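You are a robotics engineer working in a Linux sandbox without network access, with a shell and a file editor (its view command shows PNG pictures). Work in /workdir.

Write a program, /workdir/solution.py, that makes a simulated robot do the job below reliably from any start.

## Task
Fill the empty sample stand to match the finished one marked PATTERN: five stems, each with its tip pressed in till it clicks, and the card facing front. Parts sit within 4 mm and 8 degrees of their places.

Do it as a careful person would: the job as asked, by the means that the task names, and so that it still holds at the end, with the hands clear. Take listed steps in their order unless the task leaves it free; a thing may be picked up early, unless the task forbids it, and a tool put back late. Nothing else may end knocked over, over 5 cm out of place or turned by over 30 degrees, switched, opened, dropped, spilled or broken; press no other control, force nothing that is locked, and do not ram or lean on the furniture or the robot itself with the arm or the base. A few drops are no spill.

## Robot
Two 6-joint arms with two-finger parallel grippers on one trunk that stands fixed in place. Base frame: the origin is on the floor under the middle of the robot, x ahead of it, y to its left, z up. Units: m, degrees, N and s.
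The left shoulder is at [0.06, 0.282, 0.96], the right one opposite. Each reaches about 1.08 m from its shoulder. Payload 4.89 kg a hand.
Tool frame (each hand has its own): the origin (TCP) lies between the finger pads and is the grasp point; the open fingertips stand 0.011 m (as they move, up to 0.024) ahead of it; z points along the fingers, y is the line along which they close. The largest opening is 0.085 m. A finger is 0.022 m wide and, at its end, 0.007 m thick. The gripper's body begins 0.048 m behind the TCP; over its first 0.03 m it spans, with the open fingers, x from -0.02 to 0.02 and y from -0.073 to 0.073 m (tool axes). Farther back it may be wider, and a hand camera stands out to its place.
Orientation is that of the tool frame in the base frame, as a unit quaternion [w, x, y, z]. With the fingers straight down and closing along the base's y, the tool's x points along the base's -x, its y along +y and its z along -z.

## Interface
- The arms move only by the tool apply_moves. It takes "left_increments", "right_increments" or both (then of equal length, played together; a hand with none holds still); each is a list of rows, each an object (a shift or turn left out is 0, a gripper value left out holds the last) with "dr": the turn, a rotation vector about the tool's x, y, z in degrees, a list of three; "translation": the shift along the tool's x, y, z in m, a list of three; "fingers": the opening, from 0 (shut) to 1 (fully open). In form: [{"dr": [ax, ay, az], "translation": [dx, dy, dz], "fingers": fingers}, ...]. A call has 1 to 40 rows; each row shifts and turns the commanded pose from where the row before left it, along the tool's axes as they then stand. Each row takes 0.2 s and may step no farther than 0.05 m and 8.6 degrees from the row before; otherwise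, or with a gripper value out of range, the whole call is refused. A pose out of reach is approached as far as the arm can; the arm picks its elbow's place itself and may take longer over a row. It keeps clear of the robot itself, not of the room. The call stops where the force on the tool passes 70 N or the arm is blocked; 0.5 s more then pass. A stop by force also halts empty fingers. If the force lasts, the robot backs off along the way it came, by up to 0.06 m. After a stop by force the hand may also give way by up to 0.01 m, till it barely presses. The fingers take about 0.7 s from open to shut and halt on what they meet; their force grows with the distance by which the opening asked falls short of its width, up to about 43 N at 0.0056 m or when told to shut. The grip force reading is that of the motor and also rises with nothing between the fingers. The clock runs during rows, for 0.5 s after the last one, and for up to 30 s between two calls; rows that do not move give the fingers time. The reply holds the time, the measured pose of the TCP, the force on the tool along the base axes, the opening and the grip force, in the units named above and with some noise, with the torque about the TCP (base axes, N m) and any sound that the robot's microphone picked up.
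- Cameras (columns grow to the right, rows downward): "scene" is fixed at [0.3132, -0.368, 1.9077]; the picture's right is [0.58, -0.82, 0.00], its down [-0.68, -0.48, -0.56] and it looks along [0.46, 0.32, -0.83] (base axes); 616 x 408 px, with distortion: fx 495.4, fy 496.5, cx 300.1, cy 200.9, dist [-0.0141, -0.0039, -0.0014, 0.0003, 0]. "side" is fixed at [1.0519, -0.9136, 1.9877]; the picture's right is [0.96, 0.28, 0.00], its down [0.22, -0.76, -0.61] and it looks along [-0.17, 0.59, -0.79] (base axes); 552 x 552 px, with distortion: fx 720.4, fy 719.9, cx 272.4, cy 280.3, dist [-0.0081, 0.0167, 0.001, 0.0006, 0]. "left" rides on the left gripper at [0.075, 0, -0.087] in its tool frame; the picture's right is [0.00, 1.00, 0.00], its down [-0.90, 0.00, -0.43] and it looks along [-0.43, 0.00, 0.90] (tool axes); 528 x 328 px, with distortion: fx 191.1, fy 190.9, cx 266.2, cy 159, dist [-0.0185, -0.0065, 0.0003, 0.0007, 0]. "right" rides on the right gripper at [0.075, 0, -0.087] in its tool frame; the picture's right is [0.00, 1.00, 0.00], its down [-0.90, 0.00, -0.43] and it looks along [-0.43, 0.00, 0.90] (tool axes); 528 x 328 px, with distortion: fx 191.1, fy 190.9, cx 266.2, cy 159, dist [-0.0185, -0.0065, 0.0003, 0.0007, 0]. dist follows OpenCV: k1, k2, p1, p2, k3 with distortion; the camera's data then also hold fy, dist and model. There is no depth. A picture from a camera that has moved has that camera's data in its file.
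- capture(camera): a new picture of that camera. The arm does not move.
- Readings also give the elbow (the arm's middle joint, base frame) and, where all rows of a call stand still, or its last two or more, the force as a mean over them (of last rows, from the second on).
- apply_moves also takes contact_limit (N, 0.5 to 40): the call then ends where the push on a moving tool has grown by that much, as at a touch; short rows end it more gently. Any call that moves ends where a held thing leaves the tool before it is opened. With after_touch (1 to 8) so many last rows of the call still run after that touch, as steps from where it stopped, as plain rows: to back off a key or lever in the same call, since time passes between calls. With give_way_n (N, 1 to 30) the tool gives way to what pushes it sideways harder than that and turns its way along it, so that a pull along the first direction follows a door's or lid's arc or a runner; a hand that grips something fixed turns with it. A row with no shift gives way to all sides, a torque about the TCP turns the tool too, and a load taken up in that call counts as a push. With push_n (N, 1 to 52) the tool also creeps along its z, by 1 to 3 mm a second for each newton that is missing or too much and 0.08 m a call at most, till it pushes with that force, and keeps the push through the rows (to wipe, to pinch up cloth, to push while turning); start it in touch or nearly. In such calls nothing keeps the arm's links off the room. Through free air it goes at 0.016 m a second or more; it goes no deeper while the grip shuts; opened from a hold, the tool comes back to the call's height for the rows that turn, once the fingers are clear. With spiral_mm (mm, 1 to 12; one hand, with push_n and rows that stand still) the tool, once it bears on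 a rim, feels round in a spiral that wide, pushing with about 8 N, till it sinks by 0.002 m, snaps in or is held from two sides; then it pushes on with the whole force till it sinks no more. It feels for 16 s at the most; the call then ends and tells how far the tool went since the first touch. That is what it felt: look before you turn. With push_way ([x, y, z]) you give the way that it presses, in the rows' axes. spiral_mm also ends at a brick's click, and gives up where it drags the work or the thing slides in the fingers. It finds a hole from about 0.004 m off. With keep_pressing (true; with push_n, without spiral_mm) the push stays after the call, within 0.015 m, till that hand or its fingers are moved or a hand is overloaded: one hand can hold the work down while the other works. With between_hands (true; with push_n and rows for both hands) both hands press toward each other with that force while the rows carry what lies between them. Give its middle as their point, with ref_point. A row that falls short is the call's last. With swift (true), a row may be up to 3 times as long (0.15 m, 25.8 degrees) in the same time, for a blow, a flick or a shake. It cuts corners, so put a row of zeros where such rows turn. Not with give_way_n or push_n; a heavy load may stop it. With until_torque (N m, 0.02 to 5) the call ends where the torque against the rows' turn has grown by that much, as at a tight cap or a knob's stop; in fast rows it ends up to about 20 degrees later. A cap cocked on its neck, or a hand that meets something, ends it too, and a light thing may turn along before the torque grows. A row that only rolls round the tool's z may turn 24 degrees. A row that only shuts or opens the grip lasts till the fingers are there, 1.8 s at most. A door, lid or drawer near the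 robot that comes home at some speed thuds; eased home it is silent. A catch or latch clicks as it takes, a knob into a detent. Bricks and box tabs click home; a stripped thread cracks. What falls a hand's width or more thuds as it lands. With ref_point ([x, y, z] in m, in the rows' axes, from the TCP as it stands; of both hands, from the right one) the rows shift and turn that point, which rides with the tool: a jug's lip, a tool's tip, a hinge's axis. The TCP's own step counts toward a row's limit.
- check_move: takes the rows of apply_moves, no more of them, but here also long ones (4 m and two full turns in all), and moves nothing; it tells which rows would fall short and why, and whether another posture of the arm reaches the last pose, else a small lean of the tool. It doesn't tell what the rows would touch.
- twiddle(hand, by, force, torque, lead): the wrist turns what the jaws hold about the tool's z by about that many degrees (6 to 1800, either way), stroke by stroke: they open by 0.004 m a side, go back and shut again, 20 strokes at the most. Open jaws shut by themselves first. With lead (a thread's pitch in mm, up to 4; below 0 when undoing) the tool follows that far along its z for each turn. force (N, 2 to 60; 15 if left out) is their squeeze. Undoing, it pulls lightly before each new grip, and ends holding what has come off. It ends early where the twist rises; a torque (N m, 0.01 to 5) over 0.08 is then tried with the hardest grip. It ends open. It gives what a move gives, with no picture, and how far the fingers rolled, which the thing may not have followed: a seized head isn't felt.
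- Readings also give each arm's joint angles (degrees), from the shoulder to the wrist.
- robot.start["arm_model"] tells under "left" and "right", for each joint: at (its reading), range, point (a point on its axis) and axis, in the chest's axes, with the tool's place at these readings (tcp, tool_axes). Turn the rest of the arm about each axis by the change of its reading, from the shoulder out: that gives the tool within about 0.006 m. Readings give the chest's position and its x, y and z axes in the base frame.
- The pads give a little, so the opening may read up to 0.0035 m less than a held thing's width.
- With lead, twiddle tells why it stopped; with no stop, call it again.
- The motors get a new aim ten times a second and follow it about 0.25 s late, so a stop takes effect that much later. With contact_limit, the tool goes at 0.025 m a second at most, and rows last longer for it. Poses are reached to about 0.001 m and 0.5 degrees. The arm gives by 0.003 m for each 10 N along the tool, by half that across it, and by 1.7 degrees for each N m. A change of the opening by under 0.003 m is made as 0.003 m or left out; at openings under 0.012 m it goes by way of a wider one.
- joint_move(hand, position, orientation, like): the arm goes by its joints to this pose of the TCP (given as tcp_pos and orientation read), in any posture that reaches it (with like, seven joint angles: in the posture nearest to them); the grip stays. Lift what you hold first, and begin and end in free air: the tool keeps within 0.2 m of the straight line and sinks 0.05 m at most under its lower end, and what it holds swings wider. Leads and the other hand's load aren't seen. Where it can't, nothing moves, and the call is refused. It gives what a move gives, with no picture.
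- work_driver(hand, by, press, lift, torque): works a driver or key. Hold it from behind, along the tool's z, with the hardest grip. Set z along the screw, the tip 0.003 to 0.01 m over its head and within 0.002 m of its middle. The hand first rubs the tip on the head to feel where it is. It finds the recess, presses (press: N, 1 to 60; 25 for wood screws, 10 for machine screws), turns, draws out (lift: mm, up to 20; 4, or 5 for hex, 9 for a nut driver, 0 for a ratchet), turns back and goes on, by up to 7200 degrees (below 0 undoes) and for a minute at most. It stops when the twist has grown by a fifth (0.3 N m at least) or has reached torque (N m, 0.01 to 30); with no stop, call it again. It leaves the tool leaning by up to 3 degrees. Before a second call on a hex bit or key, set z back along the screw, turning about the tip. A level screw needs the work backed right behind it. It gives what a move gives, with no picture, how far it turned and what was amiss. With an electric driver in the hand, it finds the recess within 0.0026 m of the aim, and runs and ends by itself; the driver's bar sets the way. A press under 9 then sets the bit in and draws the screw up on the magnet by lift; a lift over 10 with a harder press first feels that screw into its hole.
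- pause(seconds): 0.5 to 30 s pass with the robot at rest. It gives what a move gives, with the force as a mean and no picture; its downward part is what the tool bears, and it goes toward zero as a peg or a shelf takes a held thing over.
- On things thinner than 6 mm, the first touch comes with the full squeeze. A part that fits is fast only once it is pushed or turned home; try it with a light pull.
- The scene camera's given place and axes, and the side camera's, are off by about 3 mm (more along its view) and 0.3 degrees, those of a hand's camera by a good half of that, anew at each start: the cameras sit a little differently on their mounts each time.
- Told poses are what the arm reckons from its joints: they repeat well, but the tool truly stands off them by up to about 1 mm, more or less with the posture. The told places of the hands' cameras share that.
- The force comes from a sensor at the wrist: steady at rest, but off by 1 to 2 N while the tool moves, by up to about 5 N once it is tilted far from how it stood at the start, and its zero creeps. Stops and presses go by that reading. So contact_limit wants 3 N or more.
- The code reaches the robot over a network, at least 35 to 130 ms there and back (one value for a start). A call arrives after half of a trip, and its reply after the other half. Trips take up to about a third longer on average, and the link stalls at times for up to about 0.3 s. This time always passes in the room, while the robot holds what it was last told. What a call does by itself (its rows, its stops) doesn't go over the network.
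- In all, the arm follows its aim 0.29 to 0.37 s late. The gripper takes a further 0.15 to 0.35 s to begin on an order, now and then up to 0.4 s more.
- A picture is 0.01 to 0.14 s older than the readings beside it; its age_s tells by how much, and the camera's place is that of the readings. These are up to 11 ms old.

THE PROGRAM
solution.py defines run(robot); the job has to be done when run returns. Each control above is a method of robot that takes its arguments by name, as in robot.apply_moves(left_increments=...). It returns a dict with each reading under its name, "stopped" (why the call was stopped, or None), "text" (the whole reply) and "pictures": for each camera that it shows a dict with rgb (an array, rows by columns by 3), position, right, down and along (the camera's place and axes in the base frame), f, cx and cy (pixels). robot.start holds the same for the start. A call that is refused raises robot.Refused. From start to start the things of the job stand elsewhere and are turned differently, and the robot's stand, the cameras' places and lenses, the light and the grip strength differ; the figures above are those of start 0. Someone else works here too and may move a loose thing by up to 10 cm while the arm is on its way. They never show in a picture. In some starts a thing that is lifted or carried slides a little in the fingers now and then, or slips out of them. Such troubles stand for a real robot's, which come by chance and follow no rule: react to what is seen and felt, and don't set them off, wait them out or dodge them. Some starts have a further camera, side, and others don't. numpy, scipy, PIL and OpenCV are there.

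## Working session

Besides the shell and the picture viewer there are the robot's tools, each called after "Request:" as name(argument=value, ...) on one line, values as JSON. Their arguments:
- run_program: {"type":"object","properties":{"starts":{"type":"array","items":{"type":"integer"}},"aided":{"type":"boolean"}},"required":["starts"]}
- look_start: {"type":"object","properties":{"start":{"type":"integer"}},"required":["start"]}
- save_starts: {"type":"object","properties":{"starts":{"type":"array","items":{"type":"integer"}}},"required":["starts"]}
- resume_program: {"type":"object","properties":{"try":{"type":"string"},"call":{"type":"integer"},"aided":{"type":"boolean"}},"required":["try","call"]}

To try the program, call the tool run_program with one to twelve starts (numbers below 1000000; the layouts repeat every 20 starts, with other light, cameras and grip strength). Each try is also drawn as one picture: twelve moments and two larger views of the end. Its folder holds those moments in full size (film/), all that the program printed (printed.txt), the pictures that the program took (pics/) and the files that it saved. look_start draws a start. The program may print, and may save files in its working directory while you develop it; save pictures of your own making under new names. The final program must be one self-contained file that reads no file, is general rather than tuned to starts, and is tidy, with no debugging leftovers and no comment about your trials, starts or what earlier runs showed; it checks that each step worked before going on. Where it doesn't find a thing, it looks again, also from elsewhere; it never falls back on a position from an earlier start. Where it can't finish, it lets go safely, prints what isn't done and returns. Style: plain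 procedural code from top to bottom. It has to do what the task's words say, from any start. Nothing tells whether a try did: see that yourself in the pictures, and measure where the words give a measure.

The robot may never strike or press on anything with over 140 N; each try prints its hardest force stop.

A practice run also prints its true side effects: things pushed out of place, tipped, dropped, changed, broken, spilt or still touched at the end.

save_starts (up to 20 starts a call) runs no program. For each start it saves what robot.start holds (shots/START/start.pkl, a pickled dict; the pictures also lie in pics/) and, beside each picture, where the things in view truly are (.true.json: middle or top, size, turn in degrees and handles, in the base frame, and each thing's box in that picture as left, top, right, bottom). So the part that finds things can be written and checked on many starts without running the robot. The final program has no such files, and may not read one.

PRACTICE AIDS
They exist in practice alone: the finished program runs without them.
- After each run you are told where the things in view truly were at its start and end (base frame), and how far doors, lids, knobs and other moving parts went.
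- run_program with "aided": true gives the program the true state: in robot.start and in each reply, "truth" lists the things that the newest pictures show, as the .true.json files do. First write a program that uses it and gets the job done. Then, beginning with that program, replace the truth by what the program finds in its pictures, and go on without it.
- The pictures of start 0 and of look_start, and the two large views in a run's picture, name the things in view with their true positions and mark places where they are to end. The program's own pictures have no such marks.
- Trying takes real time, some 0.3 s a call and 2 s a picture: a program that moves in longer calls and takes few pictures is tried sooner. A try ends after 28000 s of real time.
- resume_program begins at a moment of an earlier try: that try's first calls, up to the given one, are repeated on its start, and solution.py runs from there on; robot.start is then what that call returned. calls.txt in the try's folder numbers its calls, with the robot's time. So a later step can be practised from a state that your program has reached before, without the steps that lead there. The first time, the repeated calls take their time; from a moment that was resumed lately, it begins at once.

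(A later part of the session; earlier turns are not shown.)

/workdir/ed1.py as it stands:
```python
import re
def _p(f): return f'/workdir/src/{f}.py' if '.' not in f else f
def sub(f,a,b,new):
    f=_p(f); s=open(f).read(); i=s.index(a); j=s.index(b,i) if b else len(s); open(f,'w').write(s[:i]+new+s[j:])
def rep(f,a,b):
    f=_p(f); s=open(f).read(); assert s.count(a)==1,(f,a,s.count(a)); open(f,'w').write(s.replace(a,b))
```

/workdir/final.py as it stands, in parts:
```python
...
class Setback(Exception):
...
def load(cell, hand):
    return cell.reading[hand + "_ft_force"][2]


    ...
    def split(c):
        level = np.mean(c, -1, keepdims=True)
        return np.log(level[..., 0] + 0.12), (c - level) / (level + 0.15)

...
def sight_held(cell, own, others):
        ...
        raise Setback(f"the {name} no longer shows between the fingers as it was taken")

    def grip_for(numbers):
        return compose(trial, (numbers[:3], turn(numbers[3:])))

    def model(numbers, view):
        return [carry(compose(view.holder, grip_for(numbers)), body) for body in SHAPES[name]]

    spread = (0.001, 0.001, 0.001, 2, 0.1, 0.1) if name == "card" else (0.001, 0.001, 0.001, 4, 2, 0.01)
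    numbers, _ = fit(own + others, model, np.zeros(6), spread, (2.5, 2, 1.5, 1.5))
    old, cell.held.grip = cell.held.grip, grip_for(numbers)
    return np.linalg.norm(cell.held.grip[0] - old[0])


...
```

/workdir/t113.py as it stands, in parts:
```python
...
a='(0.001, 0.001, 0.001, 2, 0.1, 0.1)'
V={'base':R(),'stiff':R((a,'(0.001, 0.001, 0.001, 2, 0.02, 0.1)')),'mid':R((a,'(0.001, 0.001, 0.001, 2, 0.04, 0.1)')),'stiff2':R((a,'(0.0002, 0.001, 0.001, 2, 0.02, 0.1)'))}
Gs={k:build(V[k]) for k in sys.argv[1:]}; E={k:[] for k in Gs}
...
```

```bash
cd /workdir; cp -r src src_old12; python3 - <<'E'
from ed1 import *
rep('p5','(0.001, 0.001, 0.001, 2, 0.1, 0.1)','(0.001, 0.001, 0.001, 2, 0.02, 0.1)')
E
sed -i 's/^SKEW=2;/SKEW=0;/' src/dev.py; python3 fin.py; cp final.py solution.py; cp final.py final_v2.py; grep -n "note(\|draw(\|pickle\|open(" solution.py; wc -l solution.py; cat ok.py
```

```text
2140 lines
2087:def withdraw(cell):
2126:            withdraw(cell)
2131:                withdraw(cell)
2139 solution.py
# end state of aided runs against the pattern
from rp import *
PAIRS=[('pink sample stem','mascara brush',.824),('white sample stem','silicone tip',.821),('blue sample stem','large flocked tip',.822),('gold sample stem','steel ball tip',.819),('green sample stem','lip brush',.824)]
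for d in sorted(glob.glob(f'runs/{sys.argv[1]}_start*')):
    if not os.path.exists(d+'/log.pkl'): print(d,'no log'); continue
    L=pickle.load(open(d+'/log.pkl','rb')); T={}; F={}
    for n,k,r in L:
        if isinstance(r,dict):
            for a,t in things(r).items(): T[a]=t; F.setdefault(a,t)
    s=T['empty sample stand']; a=np.radians(s['yaw']+90); R=np.array([[np.cos(a),-np.sin(a)],[np.sin(a),np.cos(a)]]); bad=[]; worst=0; tilt=0
    def chk(n,xy,z):
        global worst,tilt
        t=T[n]; e=np.r_[np.array(t['centre'][:2])-s['centre'][:2]-R@xy,t['centre'][2]-z]*1000; worst=max(worst,np.linalg.norm(e)); tilt=max(tilt,t['tilt'])
        if np.linalg.norm(e[:2])>(4.5 if 'card' in n else 2.5) or abs(e[2])>1.5 or t['tilt']>7: bad.append((n,e.round(0),t['tilt']))
    for i,(st,tp,z) in enumerate(PAIRS):
        chk(st,[-.014,.042*(2-i)],.785); chk(tp,[-.014,.042*(2-i)],z)
    chk('header card',[.022,0],.813)
    mv=['%s %d'%(n,np.linalg.norm(np.subtract(T[n]['centre'],F[n]['centre']))*1000) for n in('empty sample stand','tip board','stem board','pattern stand') if np.linalg.norm(np.subtract(T[n]['centre'],F[n]['centre']))>0.006]
    N=open(d+'/notes.txt').read(); print(d[5:],'BAD' if bad else 'ok ',len(L),'worst %.1f tilt %d'%(worst,tilt),bad or '',mv or '',[l.split('SETBACK the ')[-1][:28] for l in N.split('\n') if 'SETBACK' in l],'pecks',N.count(' peck '),'rocks',N.count(' rock '))
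```

Request:
run_program(starts=[1010,1011,1012,1013,1014,1015,1016,1017,1018,1019])

```text
start 1010: the program ran to its end; ended at 789 s after 405 calls; force stops 0; side effects: none; picture: runs/046_start1010/film.png
truly, at the start (base frame, m): empty sample stand middle [0.699, -0.056, 0.765], turned -87.0 degrees; header card middle [0.757, -0.348, 0.808], turned -86.0 degrees; pink sample stem middle [0.617, 0.146, 0.784], turned -88.0 degrees; white sample stem middle [0.612, 0.284, 0.784], turned -88.0 degrees; blue sample stem middle [0.618, 0.099, 0.784], turned -88.0 degrees; gold sample stem middle [0.614, 0.238, 0.784], turned -88.0 degrees; green sample stem middle [0.615, 0.192, 0.784], turned -88.0 degrees; mascara brush middle [0.776, -0.121, 0.754], turned -123.0 degrees; silicone tip middle [0.709, -0.483, 0.756], turned -6.0 degrees; large flocked tip middle [0.685, -0.395, 0.774], turned -86.0 degrees; steel ball tip middle [0.682, -0.354, 0.771], turned -86.0 degrees; lip brush middle [0.769, -0.197, 0.754], turned -176.0 degrees; stem board middle [0.615, 0.192, 0.756], turned -88.0 degrees; pattern stand middle [0.739, 0.226, 0.803], turned -83.0 degrees; tip board middle [0.717, -0.351, 0.765], turned -86.0 degrees; finished wand middle [0.897, -0.314, 0.763], turned 92.0 degrees
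truly, at the end (base frame, m): empty sample stand middle [0.699, -0.056, 0.765], turned -87.0 degrees; header card middle [0.721, -0.054, 0.813], turned -87.0 degrees; pink sample stem middle [0.681, 0.027, 0.785], turned -132.0 degrees; white sample stem middle [0.683, -0.014, 0.785], turned -101.0 degrees; blue sample stem middle [0.686, -0.057, 0.785], turned -99.0 degrees; gold sample stem middle [0.687, -0.099, 0.785], turned -99.0 degrees; green sample stem middle [0.69, -0.141, 0.785], turned -99.0 degrees; mascara brush middle [0.681, 0.027, 0.824], turned -152.0 degrees; silicone tip middle [0.683, -0.014, 0.821], turned 157.0 degrees; large flocked tip middle [0.686, -0.057, 0.822], turned -37.0 degrees; steel ball tip middle [0.687, -0.099, 0.819], turned -37.0 degrees; lip brush middle [0.69, -0.141, 0.824], turned -109.0 degrees; tip tray middle [0.645, 0.569, 0.757], turned 0.0 degrees; flocked tip middle [0.684, 0.567, 0.757], turned -81.0 degrees; flocked tip middle [0.687, 0.558, 0.757], turned -75.0 degrees; flocked tip middle [0.689, 0.579, 0.757], turned -78.0 degrees
truly, parts that move: staking pin slides from 0 (shut) to 6 (open) mm: -0 at the start, -0 to -0 on the way, -0 at the end; right press trigger slides from 0 (shut) to 3 (open) mm: -0 at the start, -0 to -0 on the way, -0 at the end
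The stand matches the pattern.

start 1011: the program ran to its end; ended at 804 s after 390 calls; force stops 0; side effects: none; picture: runs/046_start1011/film.png
truly, at the start (base frame, m): empty sample stand middle [0.884, 0.022, 0.765], turned -76.0 degrees; header card middle [0.899, -0.241, 0.808], turned -87.0 degrees; pink sample stem middle [0.761, 0.255, 0.784], turned -78.0 degrees; white sample stem middle [0.733, 0.391, 0.784], turned -78.0 degrees; blue sample stem middle [0.77, 0.21, 0.784], turned -78.0 degrees; gold sample stem middle [0.742, 0.345, 0.784], turned -78.0 degrees; green sample stem middle [0.751, 0.3, 0.784], turned -78.0 degrees; mascara brush middle [0.879, -0.45, 0.754], turned -137.0 degrees; silicone tip middle [0.828, -0.329, 0.773], turned -87.0 degrees; large flocked tip middle [0.826, -0.287, 0.774], turned -87.0 degrees; steel ball tip middle [0.824, -0.245, 0.771], turned -87.0 degrees; lip brush middle [0.754, -0.04, 0.754], turned -114.0 degrees; stem board middle [0.751, 0.3, 0.756], turned -78.0 degrees; flocked tip middle [0.764, 0.679, 0.757], turned -67.0 degrees; flocked tip middle [0.781, 0.673, 0.757], turned -70.0 degrees; tip tray middle [0.795, 0.669, 0.757], turned 0.0 degrees
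truly, at the end (base frame, m): empty sample stand middle [0.884, 0.02, 0.765], turned -76.0 degrees; header card middle [0.906, 0.025, 0.813], turned -76.0 degrees; pink sample stem middle [0.851, 0.099, 0.785], turned -109.0 degrees; white sample stem middle [0.861, 0.058, 0.785], turned -78.0 degrees; blue sample stem middle [0.871, 0.017, 0.785], turned -78.0 degrees; gold sample stem middle [0.881, -0.024, 0.785], turned -77.0 degrees; green sample stem middle [0.891, -0.065, 0.785], turned -78.0 degrees; mascara brush middle [0.851, 0.099, 0.824], turned 176.0 degrees; silicone tip middle [0.861, 0.058, 0.821], turned -27.0 degrees; large flocked tip middle [0.871, 0.017, 0.822], turned -28.0 degrees; steel ball tip middle [0.881, -0.024, 0.819], turned -28.0 degrees; lip brush middle [0.89, -0.065, 0.824], turned -119.0 degrees; stem board middle [0.752, 0.299, 0.756], turned -78.0 degrees
truly, parts that move: right press trigger slides from 0 (shut) to 3 (open) mm: -0 at the start, -0 to -0 on the way, -0 at the end; staking pin slides from 0 (shut) to 6 (open) mm: -0 at the start, -0 to -0 on the way, -0 at the end
The stand matches the pattern.

start 1012: the program ran to its end; ended at 745 s after 384 calls; force stops 0; side effects: none; picture: runs/046_start1012/film.png
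truly, at the start (base frame, m): empty sample stand middle [0.768, -0.098, 0.765], turned -97.0 degrees; header card middle [0.801, -0.341, 0.808], turned -83.0 degrees; pink sample stem middle [0.64, 0.172, 0.784], turned -113.0 degrees; white sample stem middle [0.695, 0.299, 0.784], turned -113.0 degrees; blue sample stem middle [0.622, 0.13, 0.784], turned -113.0 degrees; gold sample stem middle [0.677, 0.257, 0.784], turned -113.0 degrees; green sample stem middle [0.659, 0.214, 0.784], turned -113.0 degrees; mascara brush middle [0.704, 0.073, 0.754], turned 113.0 degrees; silicone tip middle [0.737, -0.434, 0.773], turned -83.0 degrees; large flocked tip middle [0.732, -0.392, 0.774], turned -83.0 degrees; steel ball tip middle [0.727, -0.35, 0.771], turned -83.0 degrees; lip brush middle [0.671, -0.101, 0.754], turned -127.0 degrees; tip board middle [0.761, -0.346, 0.765], turned -83.0 degrees; finished wand middle [0.947, -0.314, 0.763], turned 92.0 degrees; finished wand middle [0.947, -0.281, 0.763], turned 88.0 degrees; finished wand middle [0.947, -0.347, 0.763], turned 96.0 degrees
truly, at the end (base frame, m): empty sample stand middle [0.769, -0.098, 0.765], turned -97.0 degrees; header card middle [0.793, -0.1, 0.813], turned -97.0 degrees; pink sample stem middle [0.766, -0.013, 0.785], turned -166.0 degrees; white sample stem middle [0.76, -0.054, 0.785], turned -135.0 degrees; blue sample stem middle [0.754, -0.096, 0.785], turned -141.0 degrees; gold sample stem middle [0.749, -0.137, 0.785], turned -135.0 degrees; green sample stem middle [0.744, -0.179, 0.785], turned -135.0 degrees; mascara brush middle [0.766, -0.013, 0.824], turned 152.0 degrees; silicone tip middle [0.76, -0.054, 0.821], turned -64.0 degrees; large flocked tip middle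 [0.754, -0.096, 0.822], turned -45.0 degrees; steel ball tip middle [0.749, -0.137, 0.819], turned -45.0 degrees; lip brush middle [0.744, -0.179, 0.824], turned -118.0 degrees; tip tray middle [0.695, 0.569, 0.757], turned 0.0 degrees; mobile phone middle [0.7, 0.65, 0.754], turned -87.0 degrees; tip board middle [0.761, -0.346, 0.765], turned -83.0 degrees; stem board middle [0.659, 0.214, 0.756], turned -113.0 degrees
truly, parts that move: right press trigger slides from 0 (shut) to 3 (open) mm: -0 at the start, -0 to -0 on the way, -0 at the end; staking pin slides from 0 (shut) to 6 (open) mm: -0 at the start, -0 to -0 on the way, -0 at the end
The stand matches the pattern.

start 1013: the program ran to its end; ended at 733 s after 374 calls; force stops 0; side effects: none; picture: runs/046_start1013/film.png
truly, at the start (base frame, m): empty sample stand middle [0.803, -0.083, 0.765], turned -79.0 degrees; header card middle [0.806, -0.38, 0.808], turned -90.0 degrees; pink sample stem middle [0.667, 0.096, 0.784], turned -93.0 degrees; white sample stem middle [0.675, 0.234, 0.784], turned -93.0 degrees; blue sample stem middle [0.665, 0.05, 0.784], turned -93.0 degrees; gold sample stem middle [0.672, 0.188, 0.784], turned -93.0 degrees; green sample stem middle [0.67, 0.142, 0.784], turned -93.0 degrees; mascara brush middle [0.609, -0.273, 0.754], turned 154.0 degrees; silicone tip middle [0.646, -0.533, 0.756], turned -129.0 degrees; large flocked tip middle [0.731, -0.422, 0.774], turned -90.0 degrees; steel ball tip middle [0.731, -0.38, 0.771], turned -90.0 degrees; lip brush middle [0.698, -0.523, 0.754], turned -40.0 degrees; tip board middle [0.766, -0.38, 0.765], turned -90.0 degrees; stem board middle [0.67, 0.142, 0.756], turned -93.0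 degrees; finished wand middle [0.947, -0.331, 0.763], turned 88.0 degrees; finished wand middle [0.947, -0.364, 0.763], turned 92.0 degrees
truly, at the end (base frame, m): empty sample stand middle [0.803, -0.083, 0.765], turned -79.0 degrees; header card middle [0.825, -0.079, 0.813], turned -79.0 degrees; pink sample stem middle [0.773, -0.003, 0.785], turned -126.0 degrees; white sample stem middle [0.782, -0.044, 0.785], turned -97.0 degrees; blue sample stem middle [0.79, -0.086, 0.785], turned -96.0 degrees; gold sample stem middle [0.798, -0.127, 0.785], turned -99.0 degrees; green sample stem middle [0.806, -0.168, 0.785], turned -122.0 degrees; mascara brush middle [0.773, -0.003, 0.824], turned -147.0 degrees; silicone tip middle [0.782, -0.044, 0.821], turned -124.0 degrees; large flocked tip middle [0.79, -0.086, 0.822], turned -33.0 degrees; steel ball tip middle [0.798, -0.127, 0.819], turned -34.0 degrees; lip brush middle [0.806, -0.168, 0.824], turned -141.0 degrees; tip tray middle [0.695, 0.519, 0.757], turned 0.0 degrees; mobile phone middle [0.7, 0.6, 0.754], turned -87.0 degrees; flocked tip middle [0.734, 0.517, 0.757], turned -81.0 degrees; flocked tip middle [0.737, 0.508, 0.757], turned -75.0 degrees
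truly, parts that move: right press trigger slides from 0 (shut) to 3 (open) mm: -0 at the start, -0 to -0 on the way, -0 at the end; staking pin slides from 0 (shut) to 6 (open) mm: -0 at the start, -0 to -0 on the way, -0 at the end
The stand matches the pattern.

start 1014: the program ran to its end; ended at 829 s after 399 calls; force stops 0; side effects: none; picture: runs/046_start1014/film.png
truly, at the start (base frame, m): empty sample stand middle [0.849, 0.088, 0.765], turned -78.0 degrees; header card middle [0.854, -0.173, 0.808], turned -99.0 degrees; pink sample stem middle [0.731, 0.299, 0.784], turned -90.0 degrees; white sample stem middle [0.731, 0.437, 0.784], turned -90.0 degrees; blue sample stem middle [0.731, 0.253, 0.784], turned -90.0 degrees; gold sample stem middle [0.731, 0.391, 0.784], turned -90.0 degrees; green sample stem middle [0.731, 0.345, 0.784], turned -90.0 degrees; mascara brush middle [0.694, -0.131, 0.754], turned 120.0 degrees; silicone tip middle [0.692, -0.326, 0.756], turned -19.0 degrees; large flocked tip middle [0.773, -0.202, 0.774], turned -99.0 degrees; steel ball tip middle [0.78, -0.161, 0.771], turned -99.0 degrees; lip brush middle [0.861, -0.343, 0.754], turned -120.0 degrees; stem board middle [0.731, 0.345, 0.756], turned -90.0 degrees; pattern stand middle [0.852, 0.353, 0.803], turned -92.0 degrees; tip tray middle [0.745, 0.719, 0.757], turned 0.0 degrees; applicator wand middle [0.959, 0.536, 0.763], turned 179.0 degrees
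truly, at the end (base frame, m): empty sample stand middle [0.847, 0.084, 0.765], turned -80.0 degrees; header card middle [0.872, 0.089, 0.813], turned -80.0 degrees; pink sample stem middle [0.818, 0.165, 0.785], turned -125.0 degrees; white sample stem middle [0.826, 0.124, 0.785], turned -95.0 degrees; blue sample stem middle [0.833, 0.081, 0.785], turned -94.0 degrees; gold sample stem middle [0.841, 0.041, 0.785], turned -95.0 degrees; green sample stem middle [0.849, -0.001, 0.785], turned -94.0 degrees; mascara brush middle [0.818, 0.165, 0.824], turned -102.0 degrees; silicone tip middle [0.826, 0.124, 0.821], turned -122.0 degrees; large flocked tip middle [0.833, 0.081, 0.822], turned -45.0 degrees; steel ball tip middle [0.841, 0.041, 0.819], turned -46.0 degrees; lip brush middle [0.848, -0.001, 0.824], turned -103.0 degrees; stem board middle [0.731, 0.345, 0.756], turned -90.0 degrees; tip tray middle [0.745, 0.719, 0.757], turned 0.0 degrees
truly, parts that move: right press trigger slides from 0 (shut) to 3 (open) mm: -0 at the start, -0 to -0 on the way, -0 at the end; staking pin slides from 0 (shut) to 6 (open) mm: -0 at the start, -0 to -0 on the way, -0 at the end
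The stand matches the pattern.

start 1015: the program ran to its end; ended at 800 s after 398 calls; force stops 0; side effects: none; picture: runs/046_start1015/film.png
truly, at the start (base frame, m): empty sample stand middle [0.683, -0.082, 0.765], turned -100.0 degrees; header card middle [0.706, -0.33, 0.808], turned -90.0 degrees; pink sample stem middle [0.581, 0.149, 0.784], turned -90.0 degrees; white sample stem middle [0.581, 0.287, 0.784], turned -90.0 degrees; blue sample stem middle [0.581, 0.102, 0.784], turned -90.0 degrees; gold sample stem middle [0.581, 0.241, 0.784], turned -90.0 degrees; green sample stem middle [0.581, 0.195, 0.784], turned -90.0 degrees; mascara brush middle [0.509, -0.166, 0.754], turned 164.0 degrees; silicone tip middle [0.584, -0.5, 0.756], turned 88.0 degrees; large flocked tip middle [0.631, -0.372, 0.774], turned -90.0 degrees; steel ball tip middle [0.631, -0.33, 0.771], turned -90.0 degrees; lip brush middle [0.569, -0.349, 0.754], turned -154.0 degrees; stem board middle [0.581, 0.195, 0.756], turned -90.0 degrees; pattern stand middle [0.673, 0.184, 0.803], turned -90.0 degrees; tip board middle [0.666, -0.33, 0.765], turned -90.0 degrees; finished wand middle [0.847, -0.281, 0.763], turned 88.0 degrees
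truly, at the end (base frame, m): empty sample stand middle [0.684, -0.082, 0.765], turned -101.0 degrees; header card middle [0.707, -0.088, 0.813], turned -101.0 degrees; pink sample stem middle [0.686, 0.003, 0.785], turned -118.0 degrees; white sample stem middle [0.678, -0.039, 0.785], turned -116.0 degrees; blue sample stem middle [0.67, -0.08, 0.785], turned -116.0 degrees; gold sample stem middle [0.662, -0.121, 0.785], turned -116.0 degrees; green sample stem middle [0.653, -0.162, 0.785], turned -117.0 degrees; mascara brush middle [0.686, 0.003, 0.824], turned -123.0 degrees; silicone tip middle [0.678, -0.039, 0.821], turned -174.0 degrees; large flocked tip middle [0.67, -0.08, 0.822], turned -56.0 degrees; steel ball tip middle [0.662, -0.121, 0.819], turned 101.0 degrees; lip brush middle [0.654, -0.162, 0.824], turned -169.0 degrees; flocked tip middle [0.554, 0.557, 0.757], turned -71.0 degrees; flocked tip middle [0.573, 0.546, 0.757], turned -97.0 degrees; flocked tip middle [0.564, 0.579, 0.757], turned -67.0 degrees; flocked tip middle [0.581, 0.573, 0.757], turned -70.0 degrees
truly, parts that move: right press trigger slides from 0 (shut) to 3 (open) mm: -0 at the start, -0 to -0 on the way, -0 at the end; staking pin slides from 0 (shut) to 6 (open) mm: -0 at the start, -0 to -0 on the way, -0 at the end
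Setback: the steel ball tip slipped out of the fingers
The stand matches the pattern.

start 1016: the program ran to its end; ended at 729 s after 368 calls; force stops 0; side effects: none; picture: runs/046_start1016/film.png
truly, at the start (base frame, m): empty sample stand middle [0.798, -0.066, 0.765], turned -72.0 degrees; header card middle [0.856, -0.33, 0.808], turned -90.0 degrees; pink sample stem middle [0.717, 0.143, 0.784], turned -74.0 degrees; white sample stem middle [0.679, 0.276, 0.784], turned -74.0 degrees; blue sample stem middle [0.73, 0.099, 0.784], turned -74.0 degrees; gold sample stem middle [0.692, 0.232, 0.784], turned -74.0 degrees; green sample stem middle [0.705, 0.187, 0.784], turned -74.0 degrees; mascara brush middle [0.667, -0.291, 0.754], turned 169.0 degrees; silicone tip middle [0.718, -0.471, 0.756], turned 75.0 degrees; large flocked tip middle [0.781, -0.372, 0.774], turned -90.0 degrees; steel ball tip middle [0.781, -0.33, 0.771], turned -90.0 degrees; lip brush middle [0.693, -0.142, 0.754], turned 88.0 degrees; stem board middle [0.705, 0.187, 0.756], turned -74.0 degrees; pattern stand middle [0.84, 0.19, 0.803], turned -84.0 degrees
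truly, at the end (base frame, m): empty sample stand middle [0.8, -0.067, 0.765], turned -72.0 degrees; header card middle [0.823, -0.059, 0.813], turned -72.0 degrees; pink sample stem middle [0.761, 0.009, 0.785], turned -100.0 degrees; white sample stem middle [0.774, -0.031, 0.785], turned -70.0 degrees; blue sample stem middle [0.786, -0.071, 0.785], turned -70.0 degrees; gold sample stem middle [0.799, -0.111, 0.785], turned -67.0 degrees; green sample stem middle [0.812, -0.151, 0.785], turned -71.0 degrees; mascara brush middle [0.761, 0.009, 0.824], turned -142.0 degrees; silicone tip middle [0.774, -0.031, 0.821], turned -160.0 degrees; large flocked tip middle [0.786, -0.071, 0.822], turned -27.0 degrees; steel ball tip middle [0.799, -0.111, 0.819], turned -28.0 degrees; lip brush middle [0.812, -0.151, 0.824], turned -92.0 degrees; tip tray middle [0.745, 0.569, 0.757], turned 0.0 degrees; mobile phone middle [0.75, 0.65, 0.754], turned -87.0 degrees; flocked tip middle [0.787, 0.558, 0.757], turned -75.0 degrees
truly, parts that move: right press trigger slides from 0 (shut) to 3 (open) mm: -0 at the start, -0 to -0 on the way, -0 at the end; staking pin slides from 0 (shut) to 6 (open) mm: -0 at the start, -0 to -0 on the way, -0 at the end
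The stand matches the pattern.

start 1017: the program ran to its end; ended at 789 s after 392 calls; force stops 0; side effects: none; picture: runs/046_start1017/film.png
truly, at the start (base frame, m): empty sample stand middle [0.849, 0.047, 0.765], turned -77.0 degrees; header card middle [0.853, -0.234, 0.808], turned -87.0 degrees; pink sample stem middle [0.719, 0.252, 0.784], turned -88.0 degrees; white sample stem middle [0.714, 0.39, 0.784], turned -88.0 degrees; blue sample stem middle [0.721, 0.206, 0.784], turned -88.0 degrees; gold sample stem middle [0.716, 0.344, 0.784], turned -88.0 degrees; green sample stem middle [0.718, 0.298, 0.784], turned -88.0 degrees; mascara brush middle [0.724, 0.086, 0.754], turned -144.0 degrees; silicone tip middle [0.799, -0.361, 0.756], turned -86.0 degrees; large flocked tip middle [0.78, -0.28, 0.774], turned -87.0 degrees; steel ball tip middle [0.778, -0.238, 0.771], turned -87.0 degrees; lip brush middle [0.697, -0.227, 0.754], turned -151.0 degrees; stem board middle [0.718, 0.298, 0.756], turned -88.0 degrees; pattern stand middle [0.854, 0.334, 0.803], turned -87.0 degrees; tip board middle [0.813, -0.236, 0.765], turned -87.0 degrees; applicator wand middle [0.959, 0.486, 0.763], turned 179.0 degrees
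truly, at the end (base frame, m): empty sample stand middle [0.849, 0.046, 0.765], turned -77.0 degrees; header card middle [0.87, 0.051, 0.813], turned -77.0 degrees; pink sample stem middle [0.816, 0.125, 0.785], turned -122.0 degrees; white sample stem middle [0.826, 0.084, 0.785], turned -90.0 degrees; blue sample stem middle [0.835, 0.044, 0.785], turned -90.0 degrees; gold sample stem middle [0.844, 0.002, 0.785], turned -91.0 degrees; green sample stem middle [0.853, -0.039, 0.785], turned -89.0 degrees; mascara brush middle [0.817, 0.125, 0.824], turned 127.0 degrees; silicone tip middle [0.826, 0.084, 0.821], turned -11.0 degrees; large flocked tip middle [0.835, 0.044, 0.822], turned -29.0 degrees; lip brush middle [0.853, -0.038, 0.824], turned -101.0 degrees; stem board middle [0.718, 0.299, 0.756], turned -88.0 degrees; tip tray middle [0.745, 0.669, 0.757], turned 0.0 degrees
truly, parts that move: right press trigger slides from 0 (shut) to 3 (open) mm: -0 at the start, -0 to -0 on the way, -0 at the end; staking pin slides from 0 (shut) to 6 (open) mm: -0 at the start, -0 to -0 on the way, -0 at the end
The stand matches the pattern.

start 1018: the program ran to its end; ended at 1272 s after 616 calls; force stops 0; side effects: none; picture: runs/046_start1018/film.png
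truly, at the start (base frame, m): empty sample stand middle [0.853, -0.114, 0.765], turned -103.0 degrees; header card middle [0.902, -0.37, 0.808], turned -90.0 degrees; pink sample stem middle [0.763, 0.098, 0.784], turned -92.0 degrees; white sample stem middle [0.768, 0.236, 0.784], turned -92.0 degrees; blue sample stem middle [0.761, 0.052, 0.784], turned -92.0 degrees; gold sample stem middle [0.766, 0.19, 0.784], turned -92.0 degrees; green sample stem middle [0.764, 0.144, 0.784], turned -92.0 degrees; mascara brush middle [0.948, -0.347, 0.754], turned 167.0 degrees; silicone tip middle [0.778, -0.442, 0.756], turned -90.0 degrees; large flocked tip middle [0.827, -0.413, 0.774], turned -90.0 degrees; steel ball tip middle [0.827, -0.371, 0.771], turned -90.0 degrees; lip brush middle [0.765, -0.086, 0.754], turned -28.0 degrees; stem board middle [0.764, 0.144, 0.756], turned -92.0 degrees; tip board middle [0.862, -0.37, 0.765], turned -90.0 degrees; flocked tip middle [0.754, 0.507, 0.757], turned -71.0 degrees; flocked tip middle [0.787, 0.503, 0.757], turned -111.0 degrees
truly, at the end (base frame, m): empty sample stand middle [0.856, -0.116, 0.765], turned -105.0 degrees; header card middle [0.881, -0.122, 0.813], turned -105.0 degrees; pink sample stem middle [0.864, -0.031, 0.785], turned -150.0 degrees; white sample stem middle [0.853, -0.072, 0.785], turned -142.0 degrees; blue sample stem middle [0.843, -0.113, 0.785], turned -120.0 degrees; gold sample stem middle [0.832, -0.153, 0.785], turned -120.0 degrees; green sample stem middle [0.821, -0.193, 0.785], turned -121.0 degrees; mascara brush middle [0.864, -0.031, 0.824], turned -169.0 degrees; silicone tip middle [0.853, -0.072, 0.821], turned 97.0 degrees; large flocked tip middle [0.843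, -0.113, 0.822], turned -60.0 degrees; steel ball tip middle [0.832, -0.153, 0.819], turned 7.0 degrees; lip brush middle [0.821, -0.194, 0.824], turned -128.0 degrees; flocked tip middle [0.754, 0.507, 0.757], turned -71.0 degrees; flocked tip middle [0.764, 0.529, 0.757], turned -67.0 degrees; flocked tip middle [0.781, 0.523, 0.757], turned -70.0 degrees; flocked tip middle [0.787, 0.503, 0.757], turned -111.0 degrees
truly, parts that move: staking pin slides from 0 (shut) to 6 (open) mm: -0 at the start, -0 to -0 on the way, -0 at the end; right press trigger slides from 0 (shut) to 3 (open) mm: -0 at the start, -0 to -0 on the way, -0 at the end
Setback: the silicone tip slipped out of the fingers
Setback: the steel ball tip slipped out of the fingers
The stand matches the pattern.

start 1019: the program ran to its end; ended at 1420 s after 762 calls; force stops 0; side effects: none; picture: runs/046_start1019/film.png
truly, at the start (base frame, m): empty sample stand middle [0.791, -0.074, 0.765], turned -96.0 degrees; header card middle [0.798, -0.325, 0.808], turned -92.0 degrees; pink sample stem middle [0.666, 0.129, 0.784], turned -79.0 degrees; white sample stem middle [0.64, 0.265, 0.784], turned -79.0 degrees; blue sample stem middle [0.674, 0.084, 0.784], turned -79.0 degrees; gold sample stem middle [0.649, 0.22, 0.784], turned -79.0 degrees; green sample stem middle [0.657, 0.175, 0.784], turned -79.0 degrees; mascara brush middle [0.662, -0.251, 0.754], turned -143.0 degrees; silicone tip middle [0.72, -0.407, 0.773], turned -92.0 degrees; large flocked tip middle [0.722, -0.365, 0.774], turned -92.0 degrees; steel ball tip middle [0.723, -0.323, 0.771], turned -92.0 degrees; lip brush middle [0.844, -0.238, 0.754], turned -6.0 degrees; stem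 board middle [0.657, 0.175, 0.756], turned -79.0 degrees; tip board middle [0.758, -0.324, 0.765], turned -92.0 degrees; pattern stand middle [0.803, 0.216, 0.803], turned -84.0 degrees; finished wand middle [0.947, -0.281, 0.763], turned 88.0 degrees
truly, at the end (base frame, m): empty sample stand middle [0.791, -0.073, 0.765], turned -96.0 degrees; header card middle [0.813, -0.075, 0.813], turned -96.0 degrees; pink sample stem middle [0.786, 0.012, 0.785], turned -130.0 degrees; white sample stem middle [0.782, -0.03, 0.785], turned -34.0 degrees; blue sample stem middle [0.777, -0.072, 0.785], turned -99.0 degrees; gold sample stem middle [0.773, -0.114, 0.785], turned -112.0 degrees; green sample stem middle [0.769, -0.155, 0.785], turned -99.0 degrees; mascara brush middle [0.786, 0.012, 0.824], turned -120.0 degrees; silicone tip middle [0.782, -0.03, 0.821], turned -53.0 degrees; large flocked tip middle [0.777, -0.072, 0.822], turned -78.0 degrees; steel ball tip middle [0.774, -0.114, 0.819], turned -118.0 degrees; lip brush middle [0.769, -0.155, 0.824], turned -162.0 degrees; tip tray middle [0.695, 0.569, 0.757], turned 0.0 degrees; mobile phone middle [0.7, 0.65, 0.754], turned -87.0 degrees; tip board middle [0.758, -0.324, 0.765], turned -92.0 degrees
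truly, parts that move: right press trigger slides from 0 (shut) to 3 (open) mm: -0 at the start, -0 to -0 on the way, -0 at the end; staking pin slides from 0 (shut) to 6 (open) mm: -0 at the start, -0 to -0 on the way, -0 at the end
Setback: the white stem slipped out of the fingers
Setback: the steel ball tip slipped out of the fingers
Setback: the steel ball tip would not go in
The stand matches the pattern.
```

```bash
cd /workdir; cat > chk46.py <<'E'
import numpy as np
# stand(x,y,yaw), card(x,y,z,yaw), five stems, five tips
D={1010:[(.699,-.056,-87),(.721,-.054,.813,-87),[(.681,.027),(.683,-.014),(.686,-.057),(.687,-.099),(.69,-.141)]],
1011:[(.884,.02,-76),(.906,.025,.813,-76),[(.851,.099),(.861,.058),(.871,.017),(.881,-.024),(.891,-.065)]],
1012:[(.769,-.098,-97),(.793,-.1,.813,-97),[(.766,-.013),(.76,-.054),(.754,-.096),(.749,-.137),(.744,-.179)]],
1013:[(.803,-.083,-79),(.825,-.079,.813,-79),[(.773,-.003),(.782,-.044),(.79,-.086),(.798,-.127),(.806,-.168)]],
1014:[(.847,.084,-80),(.872,.089,.813,-80),[(.818,.165),(.826,.124),(.833,.081),(.841,.041),(.849,-.001)]],
1015:[(.684,-.082,-101),(.707,-.088,.813,-101),[(.686,.003),(.678,-.039),(.67,-.08),(.662,-.121),(.653,-.162)]],
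1016:[(.8,-.067,-72),(.823,-.059,.813,-72),[(.761,.009),(.774,-.031),(.786,-.071),(.799,-.111),(.812,-.151)]],
1017:[(.849,.046,-77),(.87,.051,.813,-77),[(.816,.125),(.826,.084),(.835,.044),(.844,.002),(.853,-.039)]],
1018:[(.856,-.116,-105),(.881,-.122,.813,-105),[(.864,-.031),(.853,-.072),(.843,-.113),(.832,-.153),(.821,-.193)]],
1019:[(.791,-.073,-96),(.813,-.075,.813,-96),[(.786,.012),(.782,-.03),(.777,-.072),(.773,-.114),(.769,-.155)]]}
for k,(s,c,st) in D.items():
    a=np.radians(s[2]+90); R=np.array([[np.cos(a),-np.sin(a)],[np.sin(a),np.cos(a)]])
    e=((np.array(c[:2])-s[:2])@R-[.022,0])*1000
    w=max(np.linalg.norm((np.array(p)-s[:2])@R-[-.014,.042*(2-i)]) for i,p in enumerate(st))*1000
    print(k,'card',e.round(1),'worst stem %.1f'%w)
E
python3 chk46.py; ls runs/046_start1017/film
```

```text
1010 card [0.1 0.8] worst stem 1.0
1011 card [ 0.6 -0.5] worst stem 1.3
1012 card [2.1 0.9] worst stem 1.4
1013 card [ 0.4 -0.3] worst stem 0.9
1014 card [3.5 0.6] worst stem 1.2
1015 card [ 1.7 -1.5] worst stem 1.2
1016 card [2.3 0.5] worst stem 0.8
1017 card [-0.4  0.1] worst stem 1.3
1018 card [3.7 0.7] worst stem 0.8
1019 card [0.1 0.3] worst stem 0.8
00_0s.png
01_30s.png
02_56s.png
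03_109s.png
04_147s.png
05_189s.png
06_237s.png
07_300s.png
08_378s.png
09_526s.png
10_653s.png
11_789s.png
```

View /workdir/runs/046_start1017/film.png

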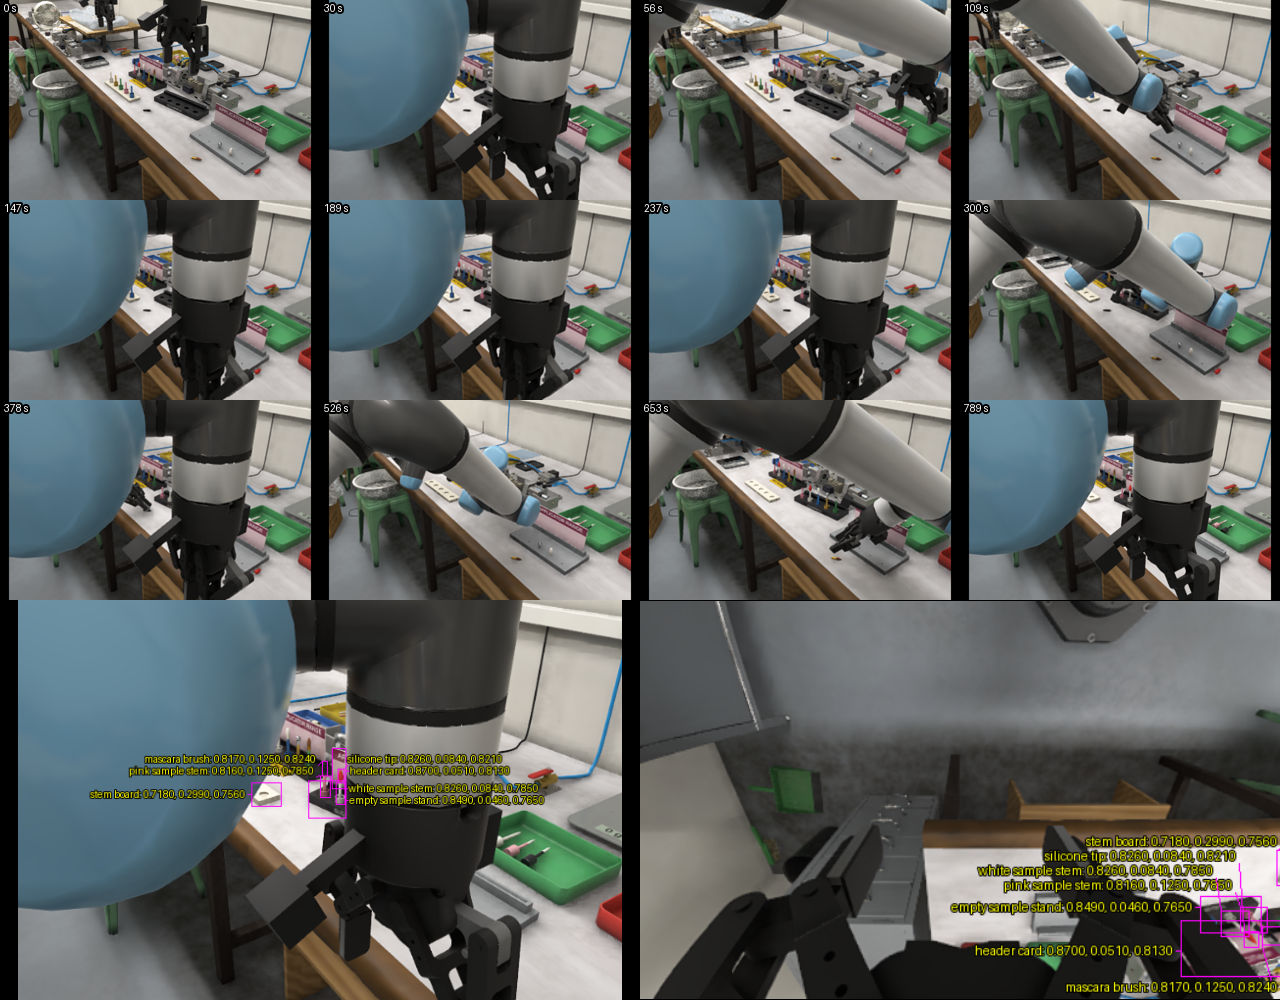

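```bash
cd /workdir; ls runs/046_start1017/pics | tail -24; cat runs/046_start1017/pics/$(ls runs/046_start1017/pics | grep json | tail -1) | head -c 600
```

```text
411_left.json
411_left.png
413_right.json
413_right.png
414_left.json
414_left.png
418_left.json
418_left.png
422_left.json
422_left.png
424_left.json
424_left.png
426_left.json
426_left.png
428_left.json
428_left.png
432_right.json
432_right.png
434_right.json
434_right.png
436_right.json
436_right.png
438_right.json
438_right.png
{"position": [0.6173, -0.3458, 0.9594], "right": [0.0024, 1.0, 0.0021], "down": [0.636, -0.0031, 0.7717], "along": [0.7717, -0.0005, -0.636], "f": 191.1, "cx": 266.2, "cy": 159.0, "fy": 190.9, "dist": [-0.0185, -0.0065, 0.0003, 0.0007, 0], "model": "radial", "age_s": 0.08}
```

```bash
cd /workdir; cat > mont.py <<'E'
import cv2,glob,json,sys,numpy as np,os
exec(open('chk46.py').read().split('for k,')[0])
ims=[]
for k,(s,c,st) in D.items():
    fs=sorted(glob.glob(f'runs/046_start{k}/pics/*_left.png'),key=lambda f:int(os.path.basename(f).split('_')[0]))
    f=fs[-5]; j=json.load(open(f[:-3]+'json')); im=cv2.imread(f)
    d=np.array([s[0],s[1],0.805])-j['position']; u=j['cx']+j['f']*d@j['right']/(d@j['along']); v=j['cy']+j['f']*d@j['down']/(d@j['along'])
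    im=cv2.getRectSubPix(im,(300,170),(float(u),float(v)))[::-1,::-1]; im=cv2.resize(im,None,fx=1.6,fy=1.6,interpolation=cv2.INTER_CUBIC)
    cv2.putText(im,str(k),(4,20),0,0.7,(0,255,255),2); ims.append(im)
ims+= [ims[0]*0]*2
cv2.imwrite('v/a.png',np.vstack([np.hstack(ims[i:i+3]) for i in range(0,12,3)]))
E
python3 mont.py
```

```text
(no output)
```

View /workdir/v/a.png

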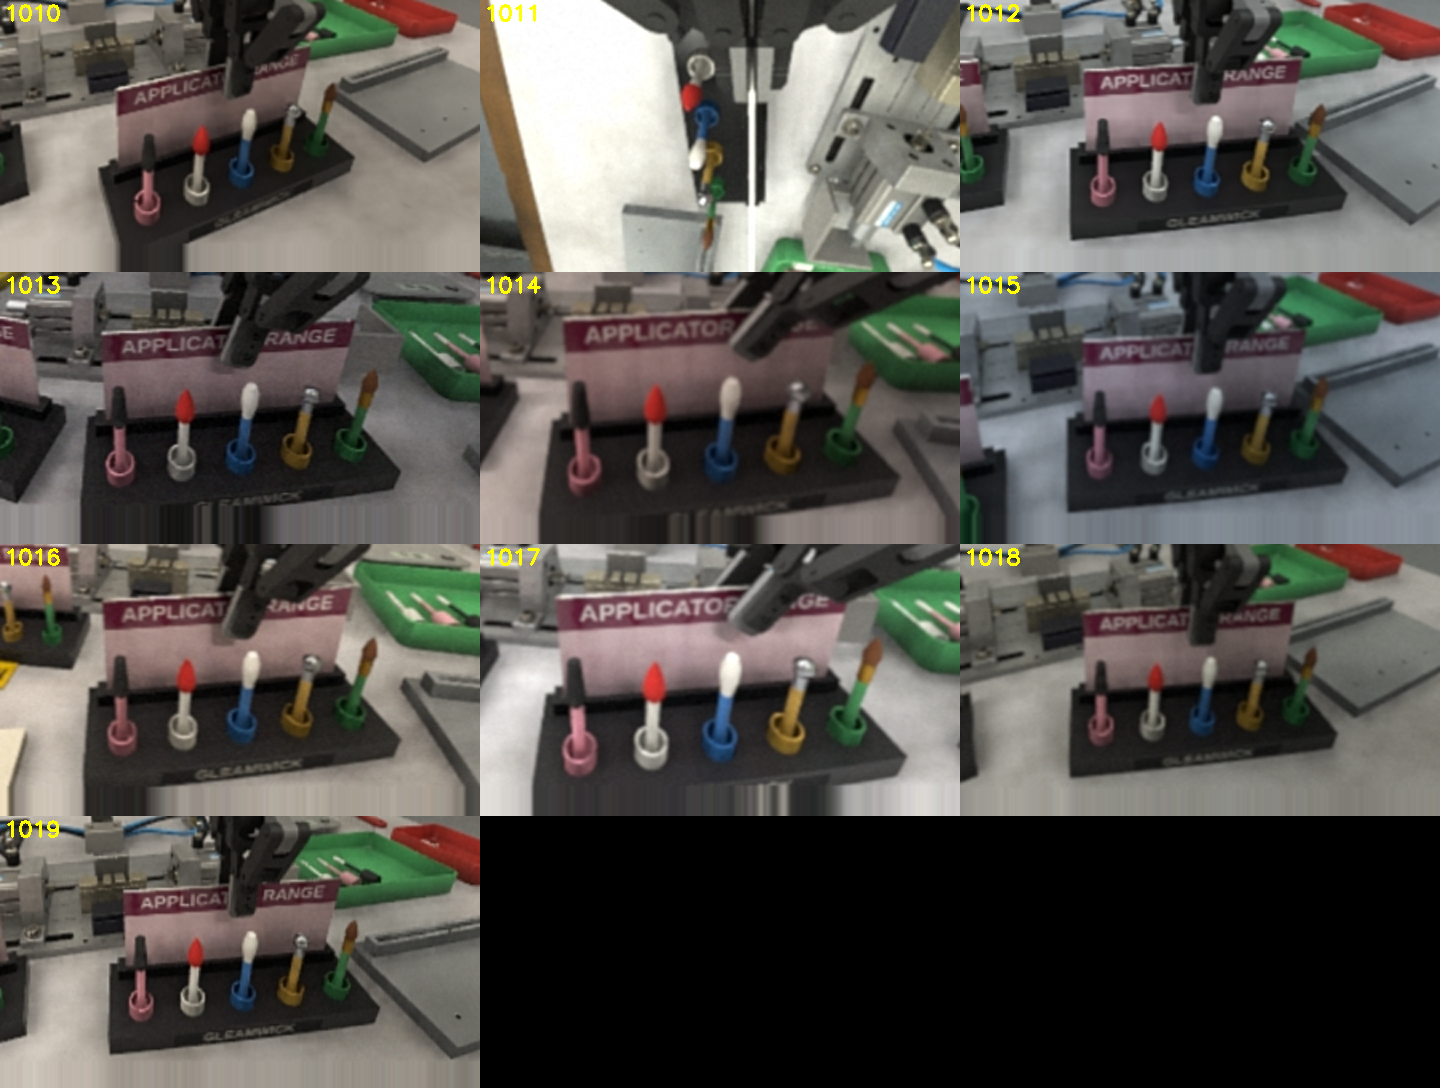

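```bash
cd /workdir; head -5 runs/046_start1017/calls.txt | cut -c1-250; for s in 1010 1011 1012 1013 1014 1015 1016 1017 1018 1019; do echo $s $(grep -c -i "snap" runs/046_start$s/calls.txt); done; cmp solution.py final.py
```

```text
1 3.5 s apply_moves
2 6.8 s apply_moves
3 11.1 s apply_moves
4 11.3 s capture
5 14.2 s apply_moves
1010 0
1011 0
1012 0
1013 0
1014 0
1015 0
1016 0
1017 0
1018 0
1019 0
```

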